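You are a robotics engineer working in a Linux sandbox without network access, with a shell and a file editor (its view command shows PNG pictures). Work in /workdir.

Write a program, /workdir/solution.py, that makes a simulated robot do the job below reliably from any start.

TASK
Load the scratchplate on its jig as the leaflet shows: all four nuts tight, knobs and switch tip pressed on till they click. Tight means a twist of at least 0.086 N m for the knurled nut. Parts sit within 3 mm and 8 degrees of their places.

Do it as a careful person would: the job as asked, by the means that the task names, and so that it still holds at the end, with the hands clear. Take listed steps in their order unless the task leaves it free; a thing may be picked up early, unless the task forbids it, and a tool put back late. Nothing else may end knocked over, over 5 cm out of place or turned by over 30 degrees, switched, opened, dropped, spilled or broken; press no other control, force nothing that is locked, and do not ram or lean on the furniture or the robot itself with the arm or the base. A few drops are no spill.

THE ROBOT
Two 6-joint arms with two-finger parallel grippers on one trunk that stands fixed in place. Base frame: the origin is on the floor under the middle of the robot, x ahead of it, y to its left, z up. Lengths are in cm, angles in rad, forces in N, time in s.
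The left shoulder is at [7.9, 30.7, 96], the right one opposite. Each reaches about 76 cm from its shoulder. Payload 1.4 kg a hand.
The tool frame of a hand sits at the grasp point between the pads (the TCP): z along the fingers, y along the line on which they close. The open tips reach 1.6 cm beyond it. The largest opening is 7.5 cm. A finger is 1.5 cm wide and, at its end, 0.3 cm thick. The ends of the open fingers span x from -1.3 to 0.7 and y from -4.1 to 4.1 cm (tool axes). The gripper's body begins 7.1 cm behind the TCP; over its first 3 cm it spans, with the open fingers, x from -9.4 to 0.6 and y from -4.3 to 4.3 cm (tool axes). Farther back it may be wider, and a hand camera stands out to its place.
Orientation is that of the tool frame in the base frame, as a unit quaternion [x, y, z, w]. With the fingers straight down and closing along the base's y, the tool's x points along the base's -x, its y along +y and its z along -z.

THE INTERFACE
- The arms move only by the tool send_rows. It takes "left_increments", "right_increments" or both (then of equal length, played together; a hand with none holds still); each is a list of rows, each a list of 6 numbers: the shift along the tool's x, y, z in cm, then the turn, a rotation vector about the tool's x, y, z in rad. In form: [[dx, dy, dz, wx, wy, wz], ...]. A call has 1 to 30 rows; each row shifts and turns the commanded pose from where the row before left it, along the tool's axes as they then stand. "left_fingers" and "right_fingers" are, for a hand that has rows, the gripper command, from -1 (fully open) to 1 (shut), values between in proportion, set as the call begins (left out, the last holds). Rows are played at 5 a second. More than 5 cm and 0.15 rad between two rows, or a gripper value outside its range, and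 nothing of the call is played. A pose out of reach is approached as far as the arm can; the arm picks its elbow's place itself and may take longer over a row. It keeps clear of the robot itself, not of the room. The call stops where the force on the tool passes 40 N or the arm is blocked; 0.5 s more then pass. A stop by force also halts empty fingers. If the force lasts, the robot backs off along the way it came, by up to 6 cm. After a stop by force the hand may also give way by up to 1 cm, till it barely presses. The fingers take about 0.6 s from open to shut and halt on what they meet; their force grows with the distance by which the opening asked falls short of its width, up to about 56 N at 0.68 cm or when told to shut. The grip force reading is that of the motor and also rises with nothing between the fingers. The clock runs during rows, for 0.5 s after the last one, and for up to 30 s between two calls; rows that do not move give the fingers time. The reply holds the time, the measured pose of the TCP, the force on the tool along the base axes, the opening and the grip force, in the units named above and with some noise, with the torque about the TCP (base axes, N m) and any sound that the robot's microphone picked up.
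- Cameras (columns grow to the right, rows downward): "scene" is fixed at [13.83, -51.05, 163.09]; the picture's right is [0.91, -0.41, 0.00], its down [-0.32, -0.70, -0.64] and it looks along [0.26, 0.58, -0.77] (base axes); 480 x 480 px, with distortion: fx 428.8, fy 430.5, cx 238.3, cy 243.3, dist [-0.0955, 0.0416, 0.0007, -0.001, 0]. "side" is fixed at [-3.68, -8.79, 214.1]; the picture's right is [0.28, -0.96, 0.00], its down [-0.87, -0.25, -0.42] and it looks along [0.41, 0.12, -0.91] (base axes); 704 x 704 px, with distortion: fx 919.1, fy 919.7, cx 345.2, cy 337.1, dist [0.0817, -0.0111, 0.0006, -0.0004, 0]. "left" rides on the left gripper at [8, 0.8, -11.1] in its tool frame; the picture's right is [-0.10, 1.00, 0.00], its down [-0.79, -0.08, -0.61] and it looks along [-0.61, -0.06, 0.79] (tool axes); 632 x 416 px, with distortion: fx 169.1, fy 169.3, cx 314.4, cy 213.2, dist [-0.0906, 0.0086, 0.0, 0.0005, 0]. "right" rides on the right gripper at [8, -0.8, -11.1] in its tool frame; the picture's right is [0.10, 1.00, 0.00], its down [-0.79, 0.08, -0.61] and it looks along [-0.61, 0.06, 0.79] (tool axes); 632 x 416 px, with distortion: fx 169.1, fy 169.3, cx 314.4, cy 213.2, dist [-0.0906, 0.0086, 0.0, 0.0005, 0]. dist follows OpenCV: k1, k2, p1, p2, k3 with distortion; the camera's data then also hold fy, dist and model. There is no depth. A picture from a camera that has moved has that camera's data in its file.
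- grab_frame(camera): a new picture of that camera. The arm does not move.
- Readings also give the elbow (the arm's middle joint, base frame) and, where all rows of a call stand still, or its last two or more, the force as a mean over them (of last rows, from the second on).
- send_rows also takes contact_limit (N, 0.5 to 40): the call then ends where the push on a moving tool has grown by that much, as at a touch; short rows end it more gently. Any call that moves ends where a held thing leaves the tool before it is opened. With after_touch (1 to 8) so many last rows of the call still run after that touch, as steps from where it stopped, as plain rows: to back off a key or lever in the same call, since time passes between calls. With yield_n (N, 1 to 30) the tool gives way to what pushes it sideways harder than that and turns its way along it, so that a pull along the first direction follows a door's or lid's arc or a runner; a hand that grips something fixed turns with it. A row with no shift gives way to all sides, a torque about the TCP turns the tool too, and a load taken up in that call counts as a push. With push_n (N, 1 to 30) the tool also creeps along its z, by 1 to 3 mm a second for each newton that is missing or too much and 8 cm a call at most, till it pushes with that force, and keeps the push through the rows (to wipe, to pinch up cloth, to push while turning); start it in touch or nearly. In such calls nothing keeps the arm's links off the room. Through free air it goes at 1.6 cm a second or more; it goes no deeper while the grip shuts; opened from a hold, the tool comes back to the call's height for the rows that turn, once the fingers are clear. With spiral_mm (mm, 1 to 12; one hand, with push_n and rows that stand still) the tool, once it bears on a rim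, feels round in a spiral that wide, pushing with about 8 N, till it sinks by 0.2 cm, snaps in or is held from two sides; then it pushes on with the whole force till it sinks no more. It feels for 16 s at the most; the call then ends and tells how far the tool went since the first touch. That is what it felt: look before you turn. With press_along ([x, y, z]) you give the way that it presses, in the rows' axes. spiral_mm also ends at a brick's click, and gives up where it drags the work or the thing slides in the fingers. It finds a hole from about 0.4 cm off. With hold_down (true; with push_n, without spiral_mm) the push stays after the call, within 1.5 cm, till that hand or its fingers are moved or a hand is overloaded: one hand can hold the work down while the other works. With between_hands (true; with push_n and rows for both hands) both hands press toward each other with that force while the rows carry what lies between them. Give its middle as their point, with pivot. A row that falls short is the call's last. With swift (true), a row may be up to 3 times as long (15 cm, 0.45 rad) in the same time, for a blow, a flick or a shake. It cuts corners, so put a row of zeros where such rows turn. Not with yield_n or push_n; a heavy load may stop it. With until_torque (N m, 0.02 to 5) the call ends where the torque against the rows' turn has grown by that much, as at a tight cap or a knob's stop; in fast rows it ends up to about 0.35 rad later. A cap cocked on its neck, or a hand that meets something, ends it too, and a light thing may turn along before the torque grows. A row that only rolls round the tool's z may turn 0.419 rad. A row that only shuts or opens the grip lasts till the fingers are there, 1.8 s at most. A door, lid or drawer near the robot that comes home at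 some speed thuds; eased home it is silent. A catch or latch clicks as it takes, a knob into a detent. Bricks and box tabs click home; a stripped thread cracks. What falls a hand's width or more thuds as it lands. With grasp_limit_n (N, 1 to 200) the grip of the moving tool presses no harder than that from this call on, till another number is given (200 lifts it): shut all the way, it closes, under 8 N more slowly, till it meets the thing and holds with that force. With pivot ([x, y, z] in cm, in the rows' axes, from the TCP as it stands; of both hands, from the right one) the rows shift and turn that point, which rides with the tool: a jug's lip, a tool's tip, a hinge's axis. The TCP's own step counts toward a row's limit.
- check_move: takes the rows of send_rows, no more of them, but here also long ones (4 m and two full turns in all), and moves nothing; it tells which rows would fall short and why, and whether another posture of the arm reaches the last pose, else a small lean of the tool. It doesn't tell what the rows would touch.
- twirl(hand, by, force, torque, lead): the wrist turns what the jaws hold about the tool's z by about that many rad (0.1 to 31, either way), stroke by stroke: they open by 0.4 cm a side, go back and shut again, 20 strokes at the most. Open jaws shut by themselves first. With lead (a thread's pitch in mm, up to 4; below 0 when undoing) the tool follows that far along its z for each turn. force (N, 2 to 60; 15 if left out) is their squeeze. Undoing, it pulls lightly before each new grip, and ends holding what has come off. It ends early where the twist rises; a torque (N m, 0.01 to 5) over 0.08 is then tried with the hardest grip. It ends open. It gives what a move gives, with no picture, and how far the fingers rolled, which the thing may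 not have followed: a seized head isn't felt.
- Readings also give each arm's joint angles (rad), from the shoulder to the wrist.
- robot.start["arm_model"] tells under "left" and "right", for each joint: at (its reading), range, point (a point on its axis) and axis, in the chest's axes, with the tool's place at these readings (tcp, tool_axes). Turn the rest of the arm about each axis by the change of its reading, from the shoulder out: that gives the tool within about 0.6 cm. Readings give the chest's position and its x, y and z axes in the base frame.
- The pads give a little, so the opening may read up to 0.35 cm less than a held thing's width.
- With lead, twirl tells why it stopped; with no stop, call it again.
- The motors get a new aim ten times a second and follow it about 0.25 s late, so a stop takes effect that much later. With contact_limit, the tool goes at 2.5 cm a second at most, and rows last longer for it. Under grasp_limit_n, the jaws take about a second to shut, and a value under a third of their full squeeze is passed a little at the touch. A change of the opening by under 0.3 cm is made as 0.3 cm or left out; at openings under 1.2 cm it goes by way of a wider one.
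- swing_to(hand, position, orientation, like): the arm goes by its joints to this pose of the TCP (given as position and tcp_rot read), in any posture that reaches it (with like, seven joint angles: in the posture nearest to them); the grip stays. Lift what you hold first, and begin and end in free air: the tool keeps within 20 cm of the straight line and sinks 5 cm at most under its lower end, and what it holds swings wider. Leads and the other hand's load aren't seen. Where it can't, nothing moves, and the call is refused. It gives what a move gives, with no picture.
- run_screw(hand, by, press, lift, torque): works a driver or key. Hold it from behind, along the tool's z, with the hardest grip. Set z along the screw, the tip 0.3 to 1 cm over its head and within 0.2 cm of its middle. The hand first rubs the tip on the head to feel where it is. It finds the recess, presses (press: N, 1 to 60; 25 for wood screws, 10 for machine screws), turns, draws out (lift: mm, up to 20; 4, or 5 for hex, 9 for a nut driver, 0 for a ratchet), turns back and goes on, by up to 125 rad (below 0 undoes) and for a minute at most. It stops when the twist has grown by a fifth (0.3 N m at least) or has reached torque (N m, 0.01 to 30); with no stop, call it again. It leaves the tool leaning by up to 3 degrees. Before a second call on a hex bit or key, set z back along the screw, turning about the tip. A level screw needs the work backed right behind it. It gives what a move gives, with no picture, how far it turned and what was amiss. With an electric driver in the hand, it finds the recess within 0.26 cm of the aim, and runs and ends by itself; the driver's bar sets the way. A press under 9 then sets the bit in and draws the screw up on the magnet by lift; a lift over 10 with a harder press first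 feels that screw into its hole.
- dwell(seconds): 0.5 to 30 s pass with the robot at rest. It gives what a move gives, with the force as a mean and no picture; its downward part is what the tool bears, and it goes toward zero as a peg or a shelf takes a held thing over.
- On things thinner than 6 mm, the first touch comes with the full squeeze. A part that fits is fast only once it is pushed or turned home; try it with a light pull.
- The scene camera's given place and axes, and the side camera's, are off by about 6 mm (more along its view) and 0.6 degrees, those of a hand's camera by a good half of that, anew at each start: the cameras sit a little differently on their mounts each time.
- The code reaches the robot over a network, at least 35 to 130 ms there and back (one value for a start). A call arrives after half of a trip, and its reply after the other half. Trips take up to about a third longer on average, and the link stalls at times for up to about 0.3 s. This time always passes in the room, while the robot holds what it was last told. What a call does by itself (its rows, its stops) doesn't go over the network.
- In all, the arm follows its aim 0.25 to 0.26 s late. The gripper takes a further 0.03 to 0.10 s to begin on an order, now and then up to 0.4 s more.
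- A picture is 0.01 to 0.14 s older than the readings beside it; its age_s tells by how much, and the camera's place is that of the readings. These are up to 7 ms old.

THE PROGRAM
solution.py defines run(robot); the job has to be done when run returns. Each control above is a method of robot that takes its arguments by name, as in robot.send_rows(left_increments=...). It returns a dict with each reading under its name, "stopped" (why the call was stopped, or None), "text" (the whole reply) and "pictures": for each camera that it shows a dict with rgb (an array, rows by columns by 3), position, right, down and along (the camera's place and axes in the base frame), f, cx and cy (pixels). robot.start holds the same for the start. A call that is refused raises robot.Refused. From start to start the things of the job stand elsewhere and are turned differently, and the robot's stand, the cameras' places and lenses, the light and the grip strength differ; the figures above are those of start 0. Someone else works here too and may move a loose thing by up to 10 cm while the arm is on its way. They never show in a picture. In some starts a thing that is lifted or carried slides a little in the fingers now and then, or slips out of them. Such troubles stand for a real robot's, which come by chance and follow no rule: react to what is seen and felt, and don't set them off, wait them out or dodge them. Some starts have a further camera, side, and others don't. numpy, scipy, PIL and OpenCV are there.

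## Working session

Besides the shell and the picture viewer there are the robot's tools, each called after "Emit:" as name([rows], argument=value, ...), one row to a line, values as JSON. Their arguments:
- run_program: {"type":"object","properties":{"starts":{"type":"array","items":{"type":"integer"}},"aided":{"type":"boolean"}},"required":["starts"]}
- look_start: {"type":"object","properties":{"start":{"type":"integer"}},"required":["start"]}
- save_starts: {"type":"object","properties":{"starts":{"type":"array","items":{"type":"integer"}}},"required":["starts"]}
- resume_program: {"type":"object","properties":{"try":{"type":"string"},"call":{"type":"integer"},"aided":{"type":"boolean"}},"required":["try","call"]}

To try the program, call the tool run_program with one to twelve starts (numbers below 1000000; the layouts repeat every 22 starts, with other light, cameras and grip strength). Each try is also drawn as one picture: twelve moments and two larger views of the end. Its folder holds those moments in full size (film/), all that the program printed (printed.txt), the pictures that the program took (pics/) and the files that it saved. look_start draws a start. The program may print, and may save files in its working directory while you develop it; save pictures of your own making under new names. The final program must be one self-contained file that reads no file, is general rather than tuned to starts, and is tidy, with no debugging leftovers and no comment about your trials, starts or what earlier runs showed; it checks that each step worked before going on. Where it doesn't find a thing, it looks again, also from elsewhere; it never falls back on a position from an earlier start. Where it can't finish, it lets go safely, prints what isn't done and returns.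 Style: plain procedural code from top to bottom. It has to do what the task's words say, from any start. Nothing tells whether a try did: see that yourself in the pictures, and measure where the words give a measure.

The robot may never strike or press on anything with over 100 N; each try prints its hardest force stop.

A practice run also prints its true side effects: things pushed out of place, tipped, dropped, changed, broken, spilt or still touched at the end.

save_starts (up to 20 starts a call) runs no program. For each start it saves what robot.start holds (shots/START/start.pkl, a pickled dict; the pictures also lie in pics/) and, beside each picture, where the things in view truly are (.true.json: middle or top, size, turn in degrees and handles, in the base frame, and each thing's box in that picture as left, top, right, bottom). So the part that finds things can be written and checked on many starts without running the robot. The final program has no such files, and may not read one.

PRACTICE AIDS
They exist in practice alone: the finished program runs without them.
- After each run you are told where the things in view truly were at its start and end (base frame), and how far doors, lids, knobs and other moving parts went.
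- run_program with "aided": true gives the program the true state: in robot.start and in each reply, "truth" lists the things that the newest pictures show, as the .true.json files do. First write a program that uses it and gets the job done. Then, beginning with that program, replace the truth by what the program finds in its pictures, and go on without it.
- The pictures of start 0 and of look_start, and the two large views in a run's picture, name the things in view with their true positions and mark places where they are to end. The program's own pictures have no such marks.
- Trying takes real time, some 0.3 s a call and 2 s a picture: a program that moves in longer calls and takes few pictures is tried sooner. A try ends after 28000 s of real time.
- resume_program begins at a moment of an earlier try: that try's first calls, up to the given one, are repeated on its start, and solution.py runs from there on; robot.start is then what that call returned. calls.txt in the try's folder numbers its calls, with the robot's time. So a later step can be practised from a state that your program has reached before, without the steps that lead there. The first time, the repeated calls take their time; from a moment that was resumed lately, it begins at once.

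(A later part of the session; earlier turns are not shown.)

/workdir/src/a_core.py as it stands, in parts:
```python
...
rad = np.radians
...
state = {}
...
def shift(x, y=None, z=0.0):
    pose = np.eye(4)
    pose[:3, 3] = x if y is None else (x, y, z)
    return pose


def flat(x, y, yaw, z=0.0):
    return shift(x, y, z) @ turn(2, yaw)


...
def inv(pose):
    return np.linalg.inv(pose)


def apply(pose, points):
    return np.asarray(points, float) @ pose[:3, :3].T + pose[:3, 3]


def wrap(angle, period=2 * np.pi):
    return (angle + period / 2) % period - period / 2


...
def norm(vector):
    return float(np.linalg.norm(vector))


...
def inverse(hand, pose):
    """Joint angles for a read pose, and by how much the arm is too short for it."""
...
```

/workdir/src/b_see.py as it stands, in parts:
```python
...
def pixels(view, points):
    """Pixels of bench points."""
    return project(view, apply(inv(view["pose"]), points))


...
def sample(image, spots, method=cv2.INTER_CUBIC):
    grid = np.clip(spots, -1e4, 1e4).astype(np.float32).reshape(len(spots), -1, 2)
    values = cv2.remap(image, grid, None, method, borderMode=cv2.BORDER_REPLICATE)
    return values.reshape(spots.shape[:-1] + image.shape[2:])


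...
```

Emit:
run_program(starts=[0,3], aided=true)

```text
start 0: the program ran to its end; ended at 96 s after 83 calls; force stops 0; side effects: none; picture: runs/006_start0/film.png
truly, at the start (base frame, cm): single-coil pickup middle [38.9, 47.7, 75.0], turned -37.0 degrees; pickup cap middle [41.1, 28.5, 74.9], turned -99.0 degrees; single-coil pickup middle [42.5, 39.0, 75.0], turned -104.0 degrees; pickup cap middle [39.8, 21.6, 74.9], turned 75.0 degrees; single-coil pickup middle [42.1, 33.4, 75.0], turned -90.0 degrees; pickup cap middle [49.3, 24.5, 74.9], turned 7.0 degrees; toggle switch middle [54.9, 17.8, 76.5], turned -1.0 degrees; potentiometer middle [45.4, 5.1, 75.8], turned 20.0 degrees; potentiometer middle [45.3, -3.5, 75.8], turned 79.0 degrees; output jack middle [48.1, 12.9, 75.5], turned 170.0 degrees; tortoiseshell scratchplate middle [59.8, 1.2, 75.3], turned -90.0 degrees; knurled nut middle [39.1, 13.6, 75.5], turned -90.0 degrees; knurled nut middle [39.1, 9.8, 75.5], turned -90.0 degrees; knurled nut middle [39.1, 6.0, 75.5], turned -90.0 degrees; knurled nut middle [39.1, 2.2, 75.5], turned -90.0 degrees; dome knob middle [43.5, -8.3, 74.9], turned -59.0 degrees
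truly, at the end (base frame, cm): single-coil pickup middle [38.9, 47.7, 75.0], turned -37.0 degrees; pickup cap middle [41.1, 28.5, 74.9], turned -99.0 degrees; single-coil pickup middle [42.5, 39.0, 75.0], turned -104.0 degrees; pickup cap middle [39.8, 21.6, 74.9], turned 75.0 degrees; single-coil pickup middle [42.1, 33.4, 75.0], turned -90.0 degrees; pickup cap middle [49.3, 24.5, 74.9], turned 7.0 degrees; toggle switch middle [54.9, 17.8, 76.5], turned -1.0 degrees; potentiometer middle [45.4, 5.1, 75.8], turned 20.0 degrees; potentiometer middle [45.3, -3.5, 75.8], turned 79.0 degrees; output jack middle [48.1, 12.9, 75.5], turned 170.0 degrees; tortoiseshell scratchplate middle [59.8, 1.2, 75.3], turned -90.0 degrees; knurled nut middle [39.1, 13.6, 75.5], turned -90.0 degrees; knurled nut middle [39.1, 9.8, 75.5], turned -90.0 degrees; knurled nut middle [39.1, 6.0, 75.5], turned -90.0 degrees; knurled nut middle [39.1, 2.2, 75.5], turned -90.0 degrees; dome knob middle [43.5, -8.3, 74.9], turned -59.0 degrees

start 3: the program ran to its end; ended at 68 s after 79 calls; force stops 0; side effects: none; picture: runs/006_start3/film.png
truly, at the start (base frame, cm): single-coil pickup middle [37.1, 36.4, 75.0], turned -79.0 degrees; pickup cap middle [31.3, 14.0, 74.9], turned 174.0 degrees; single-coil pickup middle [35.6, 31.3, 75.0], turned -87.0 degrees; pickup cap middle [37.3, 14.0, 74.9], turned -90.0 degrees; single-coil pickup middle [39.7, 26.7, 75.0], turned -89.0 degrees; pickup cap middle [34.6, 21.6, 74.9], turned 108.0 degrees; toggle switch middle [44.4, 33.7, 76.5], turned -103.0 degrees; potentiometer middle [41.0, -11.8, 75.8], turned 18.0 degrees; potentiometer middle [39.3, 3.6, 75.8], turned 166.0 degrees; output jack middle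 [40.9, 9.4, 75.5], turned -63.0 degrees; tortoiseshell scratchplate middle [54.8, -8.8, 75.3], turned -90.0 degrees; knurled nut middle [34.1, 3.6, 75.5], turned -90.0 degrees; knurled nut middle [34.1, -0.2, 75.5], turned -90.0 degrees; knurled nut middle [34.1, -4.0, 75.5], turned -90.0 degrees; knurled nut middle [34.1, -7.8, 75.5], turned -90.0 degrees; dome knob middle [33.1, -18.6, 74.9], turned -99.0 degrees
truly, at the end (base frame, cm): single-coil pickup middle [37.1, 36.4, 75.0], turned -79.0 degrees; pickup cap middle [31.3, 14.0, 74.9], turned 174.0 degrees; single-coil pickup middle [35.6, 31.3, 75.0], turned -87.0 degrees; pickup cap middle [37.3, 14.0, 74.9], turned -90.0 degrees; single-coil pickup middle [39.7, 26.7, 75.0], turned -89.0 degrees; pickup cap middle [34.6, 21.6, 74.9], turned 108.0 degrees; toggle switch middle [44.4, 33.7, 76.5], turned -103.0 degrees; potentiometer middle [41.0, -11.8, 75.8], turned 18.0 degrees; potentiometer middle [39.3, 3.6, 75.8], turned 166.0 degrees; output jack middle [40.9, 9.4, 75.5], turned -63.0 degrees; tortoiseshell scratchplate middle [54.8, -8.8, 75.3], turned -90.0 degrees; knurled nut middle [34.1, 3.6, 75.5], turned -90.0 degrees; knurled nut middle [34.1, -0.2, 75.5], turned -90.0 degrees; knurled nut middle [34.1, -4.0, 75.5], turned -90.0 degrees; knurled nut middle [34.1, -7.8, 75.5], turned -90.0 degrees; dome knob middle [33.1, -18.6, 74.9], turned -99.0 degrees
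```

```bash
cd /workdir; cat runs/006_start0/out.txt; head -16 runs/006_start3/out.txt; grep -A30 touch runs/006_start3/out.txt | head -20
```

```text
[4 2s] bench [59.933 34.031 74.   ] -0.001
[5 2s] (368, np.int64(368)) [ 0.091 -0.46   0.175 -0.001  0.001  0.006 -0.001 -0.001 -0.001 -0.01   0.032 -0.025 -0.    -0.    -0.     0.001  0.002  0.002 -0.001 -0.     0.   ]
[7 6s] 0 [0.  0.3 0. ] (381, np.int64(383)) [-0.014 -0.164  0.103  0.002  0.004 -0.002]
[9 8s] 1 [-0.5   0.45  0.  ] (359, np.int64(359)) [ 0.111  0.185 -0.023 -0.002  0.001 -0.004]
[11 10s] 2 [ 0.3  0.6 -0. ] (349, np.int64(357)) [ 0.105 -0.181 -0.026  0.002  0.002  0.002]
[13 12s] 3 [ 0. -0.  0.] (292, np.int64(294)) [-0.024  0.103  0.071  0.005  0.    -0.003]
[15 15s] 4 [0.6 0.1 0. ] (256, np.int64(257)) [-0.03   0.11  -0.015  0.001  0.001  0.003]
[17 17s] 5 [ 0.4  0.4 -0. ] (379, np.int64(379)) [-0.161 -0.034 -0.037 -0.001 -0.004  0.001]
[19 19s] 6 [0.   0.65 0.  ] (265, np.int64(270)) [-0.069  0.115 -0.01  -0.002 -0.003 -0.001]
[21 21s] 7 [0.  0.4 0. ] (321, np.int64(323)) [ 0.018  0.061  0.013 -0.001 -0.002 -0.004]
[21 21s] [-0.32  -0.422 -0.168 -0.     0.007  0.007 -0.002 -0.002  0.007 -0.012  0.034 -0.022  0.005 -0.001  0.007  0.043 -0.005 -0.087  0.001 -0.002  0.001] [-0.013 -0.322  0.633  0.001  0.005  0.007]
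[22 23s] single-coil pickup [-21.046  13.649   1.   ] -37.0
[22 23s] skip 0.677 [-12.549  10.183   4.836]
[23 25s] left arm stopped: stopped in row 9 (left hand): the arm was blocked (forearm on something outside); the commanded pose is now the measured one
[24 25s] pic 9 (378, np.int64(404))
[24 25s] pickup cap [-18.828  -5.549   0.9  ] -99.0
[24 25s] skip 0.553 [-10.331  -9.015   4.736]
[26 28s] pic 10 (352, np.int64(404))
[26 28s] toggle switch [ -5.018 -16.236   2.5  ] -1.0
[28 31s] pic 11 (114, np.int64(117))
[30 33s] pic 12 (160, np.int64(166))
[30 33s] potentiometer [-14.505 -28.945   1.8  ] 20.0
[30 33s] skip 1.153 [ -6.009 -32.411   5.636]
[32 36s] pic 13 (53, np.int64(81))
[32 36s] potentiometer [-14.597 -37.545   1.8  ] 79.0
[32 36s] skip 0.796 [ -6.1   -41.011   5.636]
[34 38s] pic 14 (0, np.int64(19))
[34 38s] output jack [-11.813 -21.143   1.5  ] 170.0
[34 38s] skip 1.085 [ -3.316 -24.608   5.336]
[36 41s] pic 15 (157, np.int64(182))
[36 41s] tortoiseshell scratchplate [ -0.102 -32.831   1.3  ] -90.0
[36 41s] knurled nut [-20.814 -20.451   1.5  ] -90.0
[36 41s] skip 0.666 [-12.317 -23.917   5.336]
[38 44s] pic 16 (279, np.int64(303))
[38 44s] dome knob [-16.393 -42.347   0.9  ] -59.0
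[38 44s] skip 0.619 [ -7.896 -45.813   4.736]
[40 47s] pic 17 (0, np.int64(4))
[42 50s] pic 18 (36, np.int64(37))
[44 52s] pic 19 (0, np.int64(19))
[46 56s] pic 20 (185, np.int64(196))
[48 58s] pic 21 (346, np.int64(352))
[54 69s] touch 1 [-7.576 -7.993  3.217] [-7.435 -7.975  3.371] [1.2, 0.2, 0.4]
[56 70s] touch 2 [-7.526 -7.961  3.108] [-7.524 -7.971  3.081] [-0.7, 0.2, 0.3]
[57 71s] touch 3 [-7.526 -7.982  2.899] [-7.524 -7.971  3.081] [0.2, -0.2, 1.3]
[59 72s] touch 4 [-7.649 -7.951  2.66 ] [-7.652 -7.953  2.633] [1.6, 0.5, 1.3]
[60 74s] touch 5 [-7.646 -7.984  2.43 ] [-7.652 -7.953  2.633] [2.4, -0.1, 1.4]
[62 75s] touch 6 [-7.656 -7.994  2.38 ] [-7.629 -7.96   2.413] [3.4, -0.5, 5.9]
[63 76s] touch 7 [-7.65  -7.945  2.33 ] [-7.629 -7.96   2.413] [2.1, -0.6, 7.3]
[65 77s] touch 8 [-7.659 -7.994  2.28 ] [-7.63  -7.96   2.413] [-2.4, 0.0, 10.6]
[71 87s] touch 1 [-7.532  7.971  3.3  ] [-7.545  7.959  3.305] [0.5, 0.4, 0.1]
[73 88s] touch 2 [-7.522  7.989  3.081] [-7.516  7.963  3.073] [-0.7, -0.1, 1.4]
[74 89s] touch 3 [-7.545  7.969  2.891] [-7.516  7.963  3.073] [-0.6, 0.5, 1.4]
[76 90s] touch 4 [-7.545  7.978  2.682] [-7.531  7.957  2.691] [0.3, 0.8, 0.4]
[77 92s] touch 5 [-7.576  8.016  2.442] [-7.531  7.957  2.691] [3.0, 0.8, 0.9]
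[79 93s] touch 6 [-7.586  8.006  2.413] [-7.551  7.956  2.416] [4.7, 1.8, 5.4]
[80 94s] touch 7 [-7.586  8.026  2.373] [-7.551  7.956  2.416] [6.0, 1.2, 6.4]
[82 95s] touch 8 [-7.596  8.046  2.323] [-7.553  7.958  2.416] [-3.7, -0.5, 7.3]
[83 96s] time_s: 96.4
left_position: [52.49, 41.08, 82.06]
left_tcp_rot: [-0.016, 0.995, -0.018, 0.097]
left_ft_force: [-1.5, 0.5, -2.1]
left_wrist_torque: [0.01, -0.05, 0.01]
left_gripper_width: 0.0
left_finger_force: 40.2
left_joint angles: [-0.243, 0.922, 0.0, 1.107, 0.93, 1.492, -0.202]
left_elbow: [28.41, 35.49, 111.91]
right_position: [31.41, -35.57, 96.72]
right_tcp_rot: [0.003, 1.0, -0.003, 0.0]
right_ft_force: [-0.1, 0.1, -0.3]
right_wrist_torque: [-0.02, 0.02, 0.0]
right_gripper_width: 7.51
right_finger_force: 0.0
right_joint angles: [-0.182, 0.117, 0.0, 1.751, 1.271, 1.578, -0.175]
right_elbow: [11.02, -30.89, 122.2]
left joints allow a turn about the tool's z of: [1.92, -2.269]
chest position: [-0.0, 0.01, 96.01]
chest axes: [[1.0, 0.0, 0.0], [0.0, 1.0, 0.0], [0.0, 0.0, 1.0]]
stops so far: 1
[83 96s] real 112.506
[4 1s] bench [55.117 22.491 74.   ] -0.004
[5 1s] (376, np.int64(376)) [-0.706  0.002  0.125  0.001 -0.001 -0.012  0.007  0.005  0.003  0.013 -0.011  0.043  0.002  0.001  0.    -0.003 -0.     0.002  0.     0.    -0.001]
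[7 4s] 0 [0.  0.3 0. ] (381, np.int64(381)) [-0.085 -0.306 -0.183 -0.     0.     0.001]
[9 7s] 1 [-0.5   0.45  0.  ] (349, np.int64(357)) [ 0.083  0.098  0.009  0.     0.003 -0.002]
[11 9s] 2 [ 0.3  0.6 -0. ] (349, np.int64(356)) [ 0.05  -0.293 -0.047  0.005 -0.     0.003]
[13 12s] 3 [ 0. -0.  0.] (255, np.int64(255)) [-0.081  0.074 -0.002  0.001 -0.001 -0.002]
[15 14s] 4 [0.6 0.1 0. ] (227, np.int64(227)) [-0.073  0.1   -0.067 -0.003 -0.     0.001]
[16 15s] left arm stopped: out of reach
[17 15s] 5 [ 0.4  0.4 -0. ] (231, np.int64(231)) [ 0.043 -0.072 -0.091  0.002 -0.003  0.004]
[19 17s] 6 [0.   0.65 0.  ] (273, np.int64(275)) [ 0.011 -0.099  0.051  0.002  0.001  0.005]
[21 20s] 7 [0.  0.4 0. ] (307, np.int64(311)) [ 0.031 -0.117  0.012  0.001 -0.     0.001]
[21 20s] [-1.465 -0.021  0.074 -0.003  0.008  0.007 -0.003 -0.003  0.006  0.026 -0.004  0.07   0.002  0.003  0.007  0.054 -0.    -0.119  0.001 -0.002 -0.001] [-0.167  0.297  0.214 -0.002 -0.002 -0.   ]
[22 21s] single-coil pickup [-18.07   13.841   1.   ] -79.0
[22 21s] skip 0.365 [-9.573 10.375  4.836]
[24 24s] pic 9 (350, np.int64(404))
[24 24s] pickup cap [-23.785  -8.581   0.9  ] 174.0
[50 42s] touch 1 [-10.615 -18.967  13.907] [-10.683 -19.055  13.924] [-2.2, 0.6, 0.2]
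[51 42s] left arm stopped: out of reach
[52 42s] touch 2 [-10.605 -18.967  13.907] [-10.697 -19.057  13.948] [-1.8, 0.3, -0.3]
[53 43s] left arm stopped: out of reach
[53 43s] touch 3 [-10.605 -18.967  13.917] [-10.697 -19.057  13.948] [-2.3, 1.2, -0.8]
[54 44s] left arm stopped: out of reach
[55 44s] touch 4 [-10.605 -18.967  13.917] [-10.693 -19.061  13.958] [-1.2, 1.0, 0.0]
[56 45s] left arm stopped: out of reach
[56 45s] touch 5 [-10.605 -18.967  13.917] [-10.693 -19.061  13.958] [-1.8, 0.4, 0.8]
[57 46s] left arm stopped: out of reach
[58 46s] touch 6 [-10.605 -18.967  13.917] [-10.681 -19.059  13.953] [-1.6, 0.9, 0.9]
[59 46s] left arm stopped: out of reach
[59 46s] touch 7 [-10.595 -18.967  13.917] [-10.681 -19.059  13.953] [-1.2, 1.6, 1.0]
[60 47s] left arm stopped: out of reach
[61 47s] touch 8 [-10.595 -18.967  13.917] [-10.671 -19.057  13.95 ] [-1.5, 1.1, 0.9]
[62 48s] left arm stopped: out of reach
[67 58s] touch 1 [-7.521  7.996  3.323] [-7.435  8.058  3.428] [0.6, 1.2, 1.2]
[69 59s] touch 2 [-7.573  7.968  3.097] [-7.571  8.047  3.042] [-1.0, 0.3, 1.1]
[70 60s] touch 3 [-7.59   8.045  2.829] [-7.571  8.047  3.042] [-2.0, 0.9, 1.3]
[72 62s] touch 4 [-7.589  8.026  2.631] [-7.568  8.047  2.604] [-0.9, 1.0, 1.3]
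```

```bash
cd /workdir; sed -n 16,48p runs/006_start3/out.txt | cut -c1-150; python3 - <<'EOF'
import pickle,numpy as np
exec(open('src/a_core.py').read())
V=pickle.load(open('runs/006_start3/views.pkl','rb'))
np.set_printoptions(precision=2,suppress=True,linewidth=200)
for i,v in enumerate(V): print(i,v['call'],v['read'][:3,3],inverse('left',v['read']))
EOF
```

```text
[24 24s] pickup cap [-23.785  -8.581   0.9  ] 174.0
[24 24s] skip 0.32 [-15.288 -12.047   4.736]
[24 24s] skip -0.052 [-21.293 -10.854   6.498]
[24 24s] toggle switch [-10.76   11.168   2.5  ] -103.0
[25 26s] left arm stopped: stopped in row 4 (left hand): the arm was blocked; the commanded pose is now the measured one
[26 26s] pic 10 (340, np.int64(404))
[28 28s] pic 11 (358, np.int64(404))
[28 28s] potentiometer [-13.987 -34.344   1.8  ] 18.0
[28 28s] skip 0.595 [ -5.49  -37.81    5.636]
[29 31s] left arm stopped: out of reach
[30 31s] pic 12 (260, np.int64(274))
[30 31s] potentiometer [-15.745 -18.951   1.8  ] 166.0
[30 31s] skip 0.91 [ -7.248 -22.417   5.636]
[31 32s] left arm stopped: out of reach
[32 32s] pic 13 (245, np.int64(254))
[32 32s] output jack [-14.167 -13.145   1.5  ] -63.0
[32 32s] skip 0.788 [ -5.671 -16.611   5.336]
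[33 33s] left arm stopped: out of reach
[34 33s] pic 14 (235, np.int64(244))
[34 33s] tortoiseshell scratchplate [ -0.198 -31.292   1.3  ] -90.0
[34 33s] knurled nut [-20.945 -18.971   1.5  ] -90.0
[34 33s] skip 0.731 [-12.448 -22.436   5.336]
[35 34s] left arm stopped: out of reach
[36 34s] pic 15 (235, np.int64(244))
[36 34s] dome knob [-21.861 -41.174   0.9  ] -99.0
[36 34s] skip 0.401 [-13.364 -44.64    4.736]
[37 34s] left arm stopped: out of reach
[38 34s] pic 16 (237, np.int64(244))
[39 35s] left arm stopped: out of reach
[40 35s] pic 17 (236, np.int64(241))
[41 36s] left arm stopped: out of reach
[42 36s] pic 18 (237, np.int64(241))
[43 37s] left arm stopped: out of reach
0 5 [39.94 25.85 94.72] (array([-0.13,  0.12,  1.83,  0.85,  0.04,  0.12]), np.float64(-15.396269952641088))
1 7 [50.9  22.59 88.28] (array([-0.17,  0.62,  1.4 ,  0.8 ,  0.06,  0.1 ]), np.float64(-8.406757624029769))
2 9 [52.86 18.91 83.15] (array([-0.22,  0.66,  1.58,  0.45, -0.11, -0.31]), np.float64(-11.08060575002484))
3 11 [56.3  26.57 83.37] (array([-0.12,  0.66,  1.62,  0.27,  0.23,  0.28]), np.float64(-11.862260893196751))
4 13 [43.39 25.04 84.72] (array([-0.13,  0.63,  1.52,  0.96,  0.01,  0.07]), np.float64(-10.1432100426258))
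5 15 [43.05 14.92 84.96] (array([-0.34,  0.6 ,  1.55,  0.91,  0.08,  0.86]), np.float64(-10.637968212409856))
6 17 [43.92  7.55 86.57] (array([-0.53,  0.66,  1.38,  0.94,  0.21,  0.95]), np.float64(-8.22305628391997))
7 19 [58.11  8.75 86.29] (array([-0.44,  0.81,  1.25,  0.45,  0.27,  0.3 ]), np.float64(-6.4510515609391454))
8 21 [49.59 22.83 81.14] (array([-0.18,  0.59,  1.77,  0.36,  0.08,  0.1 ]), np.float64(-14.289849713214803))
9 24 [40.42 35.73 85.08] (array([ 0.43,  0.12,  2.7 , -0.6 , -0.74, -0.71]), np.float64(-34.39660766305393))
10 26 [38.06 34.4  85.11] (array([ 0.42,  0.01,  2.67, -0.3 , -0.73, -0.7 ]), np.float64(-33.617226651305145))
11 28 [45.72 32.77 84.17] (array([ 0.26,  0.27,  2.47, -0.48, -0.61, -0.54]), np.float64(-28.75914353503044))
12 30 [43.66  4.55 86.98] (array([-0.64,  0.3 ,  2.32, -0.5 ,  0.13,  0.01]), np.float64(-25.45967259610834))
13 32 [43.14  3.76 89.29] (array([-0.67,  0.23,  2.28, -0.4 ,  0.15,  0.03]), np.float64(-24.682472832931794))
14 34 [43.14  3.83 90.26] (array([-0.67,  0.2 ,  2.27, -0.36,  0.15,  0.03]), np.float64(-24.32320278318033))
15 36 [43.15  3.82 90.26] (array([-0.67,  0.2 ,  2.27, -0.36,  0.15,  0.03]), np.float64(-24.312770778691355))
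16 38 [43.15  3.82 90.27] (array([-0.67,  0.2 ,  2.27, -0.36,  0.15,  0.03]), np.float64(-24.31266317297334))
17 40 [43.15  3.82 90.27] (array([-0.67,  0.2 ,  2.27, -0.36,  0.15,  0.03]), np.float64(-24.31528231075886))
18 42 [43.15  3.82 90.28] (array([-0.67,  0.2 ,  2.27, -0.36,  0.15,  0.03]), np.float64(-24.314086236371665))
19 44 [43.15  3.82 90.28] (array([-0.67,  0.2 ,  2.27, -0.36,  0.15,  0.03]), np.float64(-24.31710978329258))
20 46 [43.16  3.82 90.29] (array([-0.67,  0.2 ,  2.27, -0.36,  0.15,  0.03]), np.float64(-24.30887043752202))
21 49 [43.19  3.83 90.35] (array([-0.66,  0.2 ,  2.27, -0.35,  0.15,  0.03]), np.float64(-24.270969399053833))
22 52 [43.25  3.89 90.32] (array([-0.66,  0.2 ,  2.26, -0.34,  0.15,  0.03]), np.float64(-24.154377699572308))
23 55 [43.25  3.89 90.33] (array([-0.66,  0.2 ,  2.26, -0.34,  0.15,  0.03]), np.float64(-24.15311688143611))
24 58 [43.25  3.89 90.33] (array([-0.66,  0.2 ,  2.26, -0.34,  0.15,  0.03]), np.float64(-24.154325862179675))
25 61 [43.26  3.89 90.33] (array([-0.66,  0.2 ,  2.26, -0.34,  0.15,  0.03]), np.float64(-24.14805950729865))
26 66 [47.65 31.06 79.39] (array([ 0.02,  0.69,  1.65,  0.58, -0.  , -0.08]), np.float64(-12.248355254726004))
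27 69 [47.52 31.   79.  ] (array([ 0.02,  0.69,  1.66,  0.57, -0.  , -0.08]), np.float64(-12.423882783519442))
28 72 [47.5  31.06 78.53] (array([ 0.02,  0.7 ,  1.66,  0.55, -0.  , -0.08]), np.float64(-12.541996359555252))
29 75 [47.48 31.12 78.32] (array([ 0.02,  0.7 ,  1.67,  0.55, -0.  , -0.08]), np.float64(-12.573317360165351))
30 78 [47.46 31.09 78.21] (array([ 0.02,  0.71,  1.67,  0.55, -0.  , -0.08]), np.float64(-12.589778235984664))
```

View /workdir/runs/006_start3/film.png

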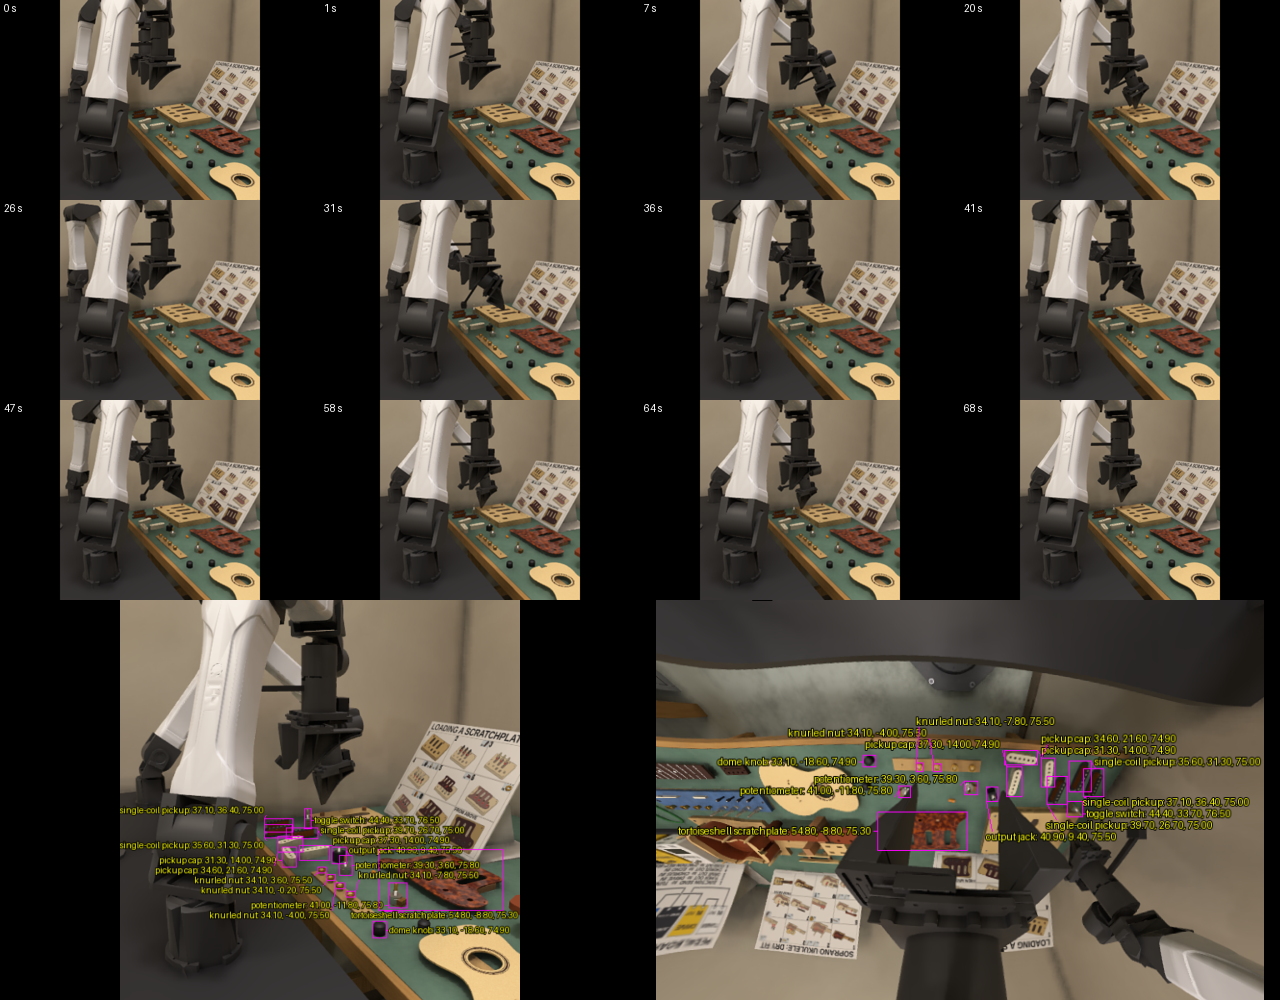

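```bash
cd /workdir; cat > dev/off.py <<'EOF'
import sys,pickle,glob,os,json
_src=''.join(open(f).read() for f in sorted(glob.glob('/workdir/src/[a-y]_*.py')))
exec(compile(_src,'SRC','exec'))
np.set_printoptions(precision=3,suppress=True,linewidth=200)
def views(run):
    V=pickle.load(open(f'/workdir/runs/{run}/views.pkl','rb'))
    for v in V: v['soft']=cv2.GaussianBlur(v['rgb'].astype(np.float32),(0,0),0.7)
    return V
def load_state(run):
    state.clear(); state.update(pickle.load(open(f'/workdir/runs/{run}/state.pkl','rb')))
def sheet(ims,n,path='/workdir/v/a.png'):
    H=max(i.shape[0] for i in ims);W=max(i.shape[1] for i in ims)
    ims=[np.pad(i,((0,H-i.shape[0]),(0,W-i.shape[1]),(0,0))) for i in ims]
    while len(ims)%n: ims.append(np.zeros_like(ims[0]))
    cv2.imwrite(path,np.clip(np.vstack([np.hstack(ims[i:i+n]) for i in range(0,len(ims),n)]),0,255)[:,:,::-1].astype(np.uint8))
def zoom(v,p,size=6,N=300,gain=1.0,lines=()):
    """virtual pinhole, upright, aimed at bench point p; size cm across"""
    c=v['pose'][:3,3];p=np.array(p,float);z=(p-c)/norm(p-c);x=np.cross(z,[0,0,1.]);x/=norm(x);y=np.cross(z,x)
    g=(np.arange(N)-N/2+.5)*size/N
    P=p+g[None,:,None]*x+g[:,None,None]*y
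    im=np.clip(sample(v['rgb'].astype('f4'),pixels(v,P))*gain,0,255).astype(np.uint8).copy()
    for L,col in lines:
        d=np.asarray(L,float)-c;k=norm(p-c)/(d@z);uv=np.c_[d@x*k,d@y*k]*N/size+N/2-.5
        cv2.polylines(im,[np.round(uv*16).astype(np.int32)],True,col,1,cv2.LINE_AA,4)
    return im
def label(im,t):
    cv2.putText(im,str(t),(3,14),0,0.45,(255,255,0),1,cv2.LINE_AA);return im
EOF
python3 - <<'EOF'
exec(open('dev/off.py').read())
V=views('006_start0')
ims=[]
for i,p,s in ((9,[-21.05,13.65,1],10),(9,[-17.5,5,1],10),(10,[-18.8,-5.5,.9],9),(11,[-5,-16.2,2.5],7),(12,[-5,-16.2,2.5],7),(13,[-14.5,-28.9,1.8],6),(14,[-14.6,-37.5,1.8],6),(15,[-11.8,-21.1,1.5],6),(16,[-20.8,-20.45,1.2],6),(17,[-16.4,-42.3,.9],5),(16,[-20.8,-35,1.2],8),(21,[7.3,10.5,2.8],5)):
    ims.append(label(zoom(V[i],p,s,330,1.3),i))
sheet(ims,4)
import pickle
print(pickle.load(open('shots/3/start.pkl','rb'))['right_position'])
EOF
```

```text
[27.35, -1.38, 96.8]
```

View /workdir/v/a.png

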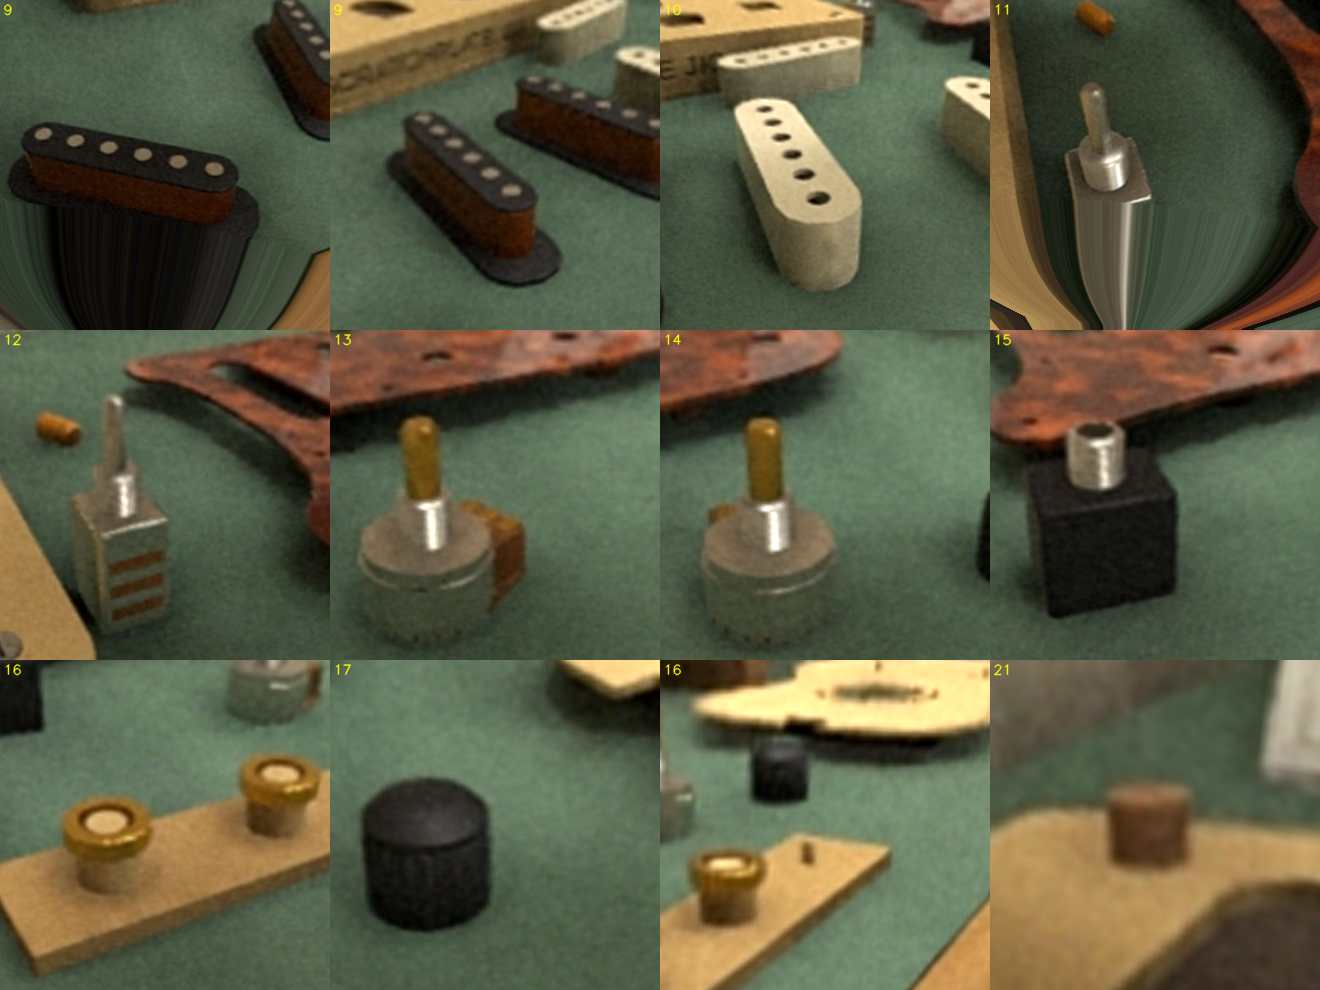

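```bash
cd /workdir; python3 - <<'EOF'
exec(open('dev/off.py').read())
ims=[]
for s in range(22):
    d=pickle.load(open(f'shots/{s}/start.pkl','rb'))
    T={}
    for f in glob.glob(f'shots/{s}/pics/*.true.json'):
        for t in json.load(open(f))['things']: T[(t['name'],tuple(t['centre']))]=t
    T=list(T.values())
    N=np.array([t['centre'] for t in T if 'nut' in t['name']]); N=N[np.argsort(-N[:,1])]
    d_=N[0]-N[-1]; yaw=np.arctan2(d_[1],d_[0])-np.pi/2
    B=flat(N[0,0],N[0,1],yaw,74)@shift(20.6,19.3,0)
    f=lambda k:' '.join('%.0f,%.0f/%.0f'%(*apply(inv(B),t['centre'])[:2],np.degrees(wrap(rad(t['yaw'])-yaw))) for t in T if k in t['name'])
    print(s,'J',B[:2,3].round(0),'L',np.round(d['left_position'][:2]),'R',np.round(d['right_position'][:2]),'|pu',f('coil'),'|cap',f('cap'),'|sw',f('switch'),'|pot',f('potent'),'|j',f('jack'),'|k',f('knob'),'|pl',f('plate'))
    ims.append(cv2.resize(d['pictures']['scene']['rgb'],(220,220),interpolation=cv2.INTER_AREA))
sheet(ims,6)
EOF
```

```text
0 J [60. 33.] L [32. 42.] R [ 31. -36.] |pu -21,15/-37 -17,6/-104 -18,0/-90 |cap -19,-4/-99 -20,-11/75 -10,-8/7 |sw -5,-15/-1 |pot -14,-28/20 -14,-36/79 |j -12,-20/170 |k -16,-41/-59 |pl 0,-32/-90
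1 J [65. 23.] L [33. 22.] R [ 29. -41.] |pu -16,10/-69 -1,18/-89 -17,-8/-95 |cap -21,-3/-93 -9,-16/99 -19,-14/-88 |sw -11,-32/54 |pot -13,-42/113 -13,-26/4 |j -24,-25/-152 |k -11,-21/-177 |pl 0,-32/-90
2 J [65. 23.] L [34. 26.] R [ 30. -41.] |pu -13,13/-145 -19,5/-84 -22,15/-134 |cap -20,-3/-161 -19,-10/-85 -13,-16/-98 |sw -15,-29/-130 |pot -11,-10/34 -19,-43/76 |j -16,-34/0 |k -11,-38/105 |pl 1,-28/-87
3 J [55. 23.] L [34. 29.] R [27. -1.] |pu -18,13/-79 -19,8/-87 -15,4/-89 |cap -23,-9/174 -17,-9/-90 -20,-1/108 |sw -10,11/-103 |pot -14,-35/18 -15,-19/166 |j -14,-14/-63 |k -22,-42/-99 |pl 0,-32/-90
4 J [65. 23.] L [30. 15.] R [27. -5.] |pu -16,13/102 -14,6/-90 -14,1/-91 |cap -19,-7/90 -24,-20/174 -12,-6/-10 |sw -21,9/170 |pot -19,-15/-136 -15,-39/158 |j -11,-18/175 |k 3,-15/-78 |pl 0,-32/-90
5 J [60. 23.] L [33. 22.] R [ 31. -12.] |pu -15,11/-160 -21,9/2 -20,-14/72 |cap -17,-3/-69 -16,-9/-95 -24,-2/-175 |sw -14,3/57 |pot -12,-26/70 -18,-40/111 |j 1,-16/-117 |k -12,-20/46 |pl 0,-32/-90
6 J [65. 23.] L [32. 24.] R [27. -6.] |pu -21,14/-13 -18,5/-93 -17,-0/94 |cap -15,-5/82 6,-15/68 -21,-12/127 |sw -15,12/90 |pot -10,-16/-30 -16,-21/-13 |j -21,-44/-116 |k -13,-36/-144 |pl -1,-32/-90
7 J [60. 28.] L [29. 27.] R [27. -2.] |pu -22,15/11 -12,11/-7 -17,2/-86 |cap -22,-13/-173 -8,-17/-87 -14,-6/39 |sw -15,-19/63 |pot -12,-32/-13 -24,-26/-77 |j -13,-42/-75 |k -19,-44/-98 |pl 0,-32/-90
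8 J [50. 28.] L [29. 27.] R [27. -1.] |pu -11,14/-11 -21,16/88 -12,0/-3 |cap -24,-5/-11 -17,-8/-106 -15,-13/-83 |sw -19,-3/-31 |pot -26,4/3 -12,-19/-67 |j -14,-24/72 |k -25,-33/-170 |pl 2,-30/-97
9 J [65. 28.] L [27. 28.] R [ 30. -39.] |pu -21,16/-165 -24,-18/2 -13,0/-89 |cap -7,15/115 -20,-6/-68 -16,-12/-76 |sw -13,8/19 |pot -11,-5/-61 2,-15/77 |j -17,-44/-3 |k -15,-19/61 |pl 0,-32/-90
10 J [55. 28.] L [30. 32.] R [ 31. -37.] |pu -19,12/-90 -17,-11/-94 -18,-2/-113 |cap -19,6/-128 -13,17/109 -18,-42/-180 |sw -7,-16/-2 |pot -13,-17/-159 3,-16/50 |j -17,-27/163 |k -25,-39/84 |pl 0,-32/-90
11 J [65. 23.] L [28. 18.] R [ 29. -41.] |pu -16,14/-59 -16,7/-89 -16,2/-92 |cap -17,-16/1 -15,-7/87 -10,-35/58 |sw -25,1/29 |pot -23,-6/-13 -13,-42/143 |j -11,-19/115 |k -22,-40/-9 |pl 4,-32/-89
12 J [65. 28.] L [33. 22.] R [ 29. -42.] |pu -18,14/-130 -18,6/-92 -11,-25/7 |cap -18,-2/111 -20,-8/-66 -16,-17/177 |sw -11,-42/-9 |pot -11,-1/-162 -16,-33/177 |j -23,-15/-76 |k -11,-35/101 |pl 2,-30/-94
13 J [65. 23.] L [34. 20.] R [ 29. -42.] |pu -12,14/174 -14,-11/-89 -17,-1/60 |cap -21,14/-143 -15,5/91 -23,-12/-24 |sw -14,-19/32 |pot -25,-20/4 -13,-32/7 |j -11,-43/-134 |k -25,-32/-79 |pl 2,-31/-88
14 J [55. 23.] L [31. 25.] R [ 30. -40.] |pu -15,16/118 -24,16/176 -16,6/-79 |cap -17,-2/-101 -16,-10/-96 -14,-16/-70 |sw -10,-30/-110 |pot -16,-24/82 -16,-29/-122 |j -11,-34/98 |k -16,-39/-75 |pl 2,-30/-92
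15 J [60. 23.] L [36. 23.] R [ 29. -41.] |pu -18,13/108 -18,6/-84 -17,1/-90 |cap -21,-4/90 -18,-10/-90 -4,-16/-65 |sw -13,-36/-130 |pot -16,-14/27 -12,-21/167 |j -12,-32/-172 |k -12,-16/-165 |pl 0,-32/-90
16 J [55. 28.] L [30. 25.] R [27. -2.] |pu -15,14/-39 -15,6/-89 -20,-3/-83 |cap -23,12/7 -16,-10/-91 -18,-13/-89 |sw -24,-8/-28 |pot -13,-22/-79 -11,-36/179 |j -14,-42/118 |k -12,-5/1 |pl 3,-31/-92
17 J [55. 33.] L [30. 33.] R [27.  2.] |pu -19,15/49 -13,9/-90 -18,4/-92 |cap -15,-0/-80 -17,-8/-78 -25,-4/-2 |sw 1,-14/-38 |pot -8,-16/-25 -14,-33/-21 |j -13,-27/-8 |k -11,-41/-5 |pl 0,-32/-90
18 J [33. 58.] L [31. 38.] R [27.  2.] |pu -20,2/38 -9,16/89 -11,-7/-178 |cap -21,13/169 -18,-7/-85 -18,-13/-95 |sw -9,-16/47 |pot 4,-16/-37 -13,-36/-83 |j -14,-27/-106 |k -25,-39/84 |pl 7,-33/-82
19 J [60. 23.] L [32. 23.] R [32. -9.] |pu -17,8/71 -15,15/96 -19,1/-90 |cap -16,-3/-82 -16,-9/-90 -19,-14/-114 |sw -5,-14/103 |pot -24,-5/154 -14,-39/-32 |j -24,-21/-174 |k -23,-42/160 |pl 0,-32/-90
20 J [65. 28.] L [32. 23.] R [ 30. -39.] |pu -12,16/-101 -18,6/-93 -17,1/-102 |cap -16,-5/-79 -20,-10/-87 -17,-14/-92 |sw -6,-16/-78 |pot -14,-20/-21 -16,-27/-106 |j -14,-42/-15 |k -18,-42/-67 |pl -2,-31/-90
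21 J [60. 23.] L [30. 26.] R [27. -2.] |pu -11,16/83 -14,6/-98 -17,1/-90 |cap -24,12/-175 -20,-4/127 -21,-12/-15 |sw -13,-29/-81 |pot -12,-42/28 -18,-43/91 |j -13,-7/149 |k -8,-16/-40 |pl 0,-32/-90
```

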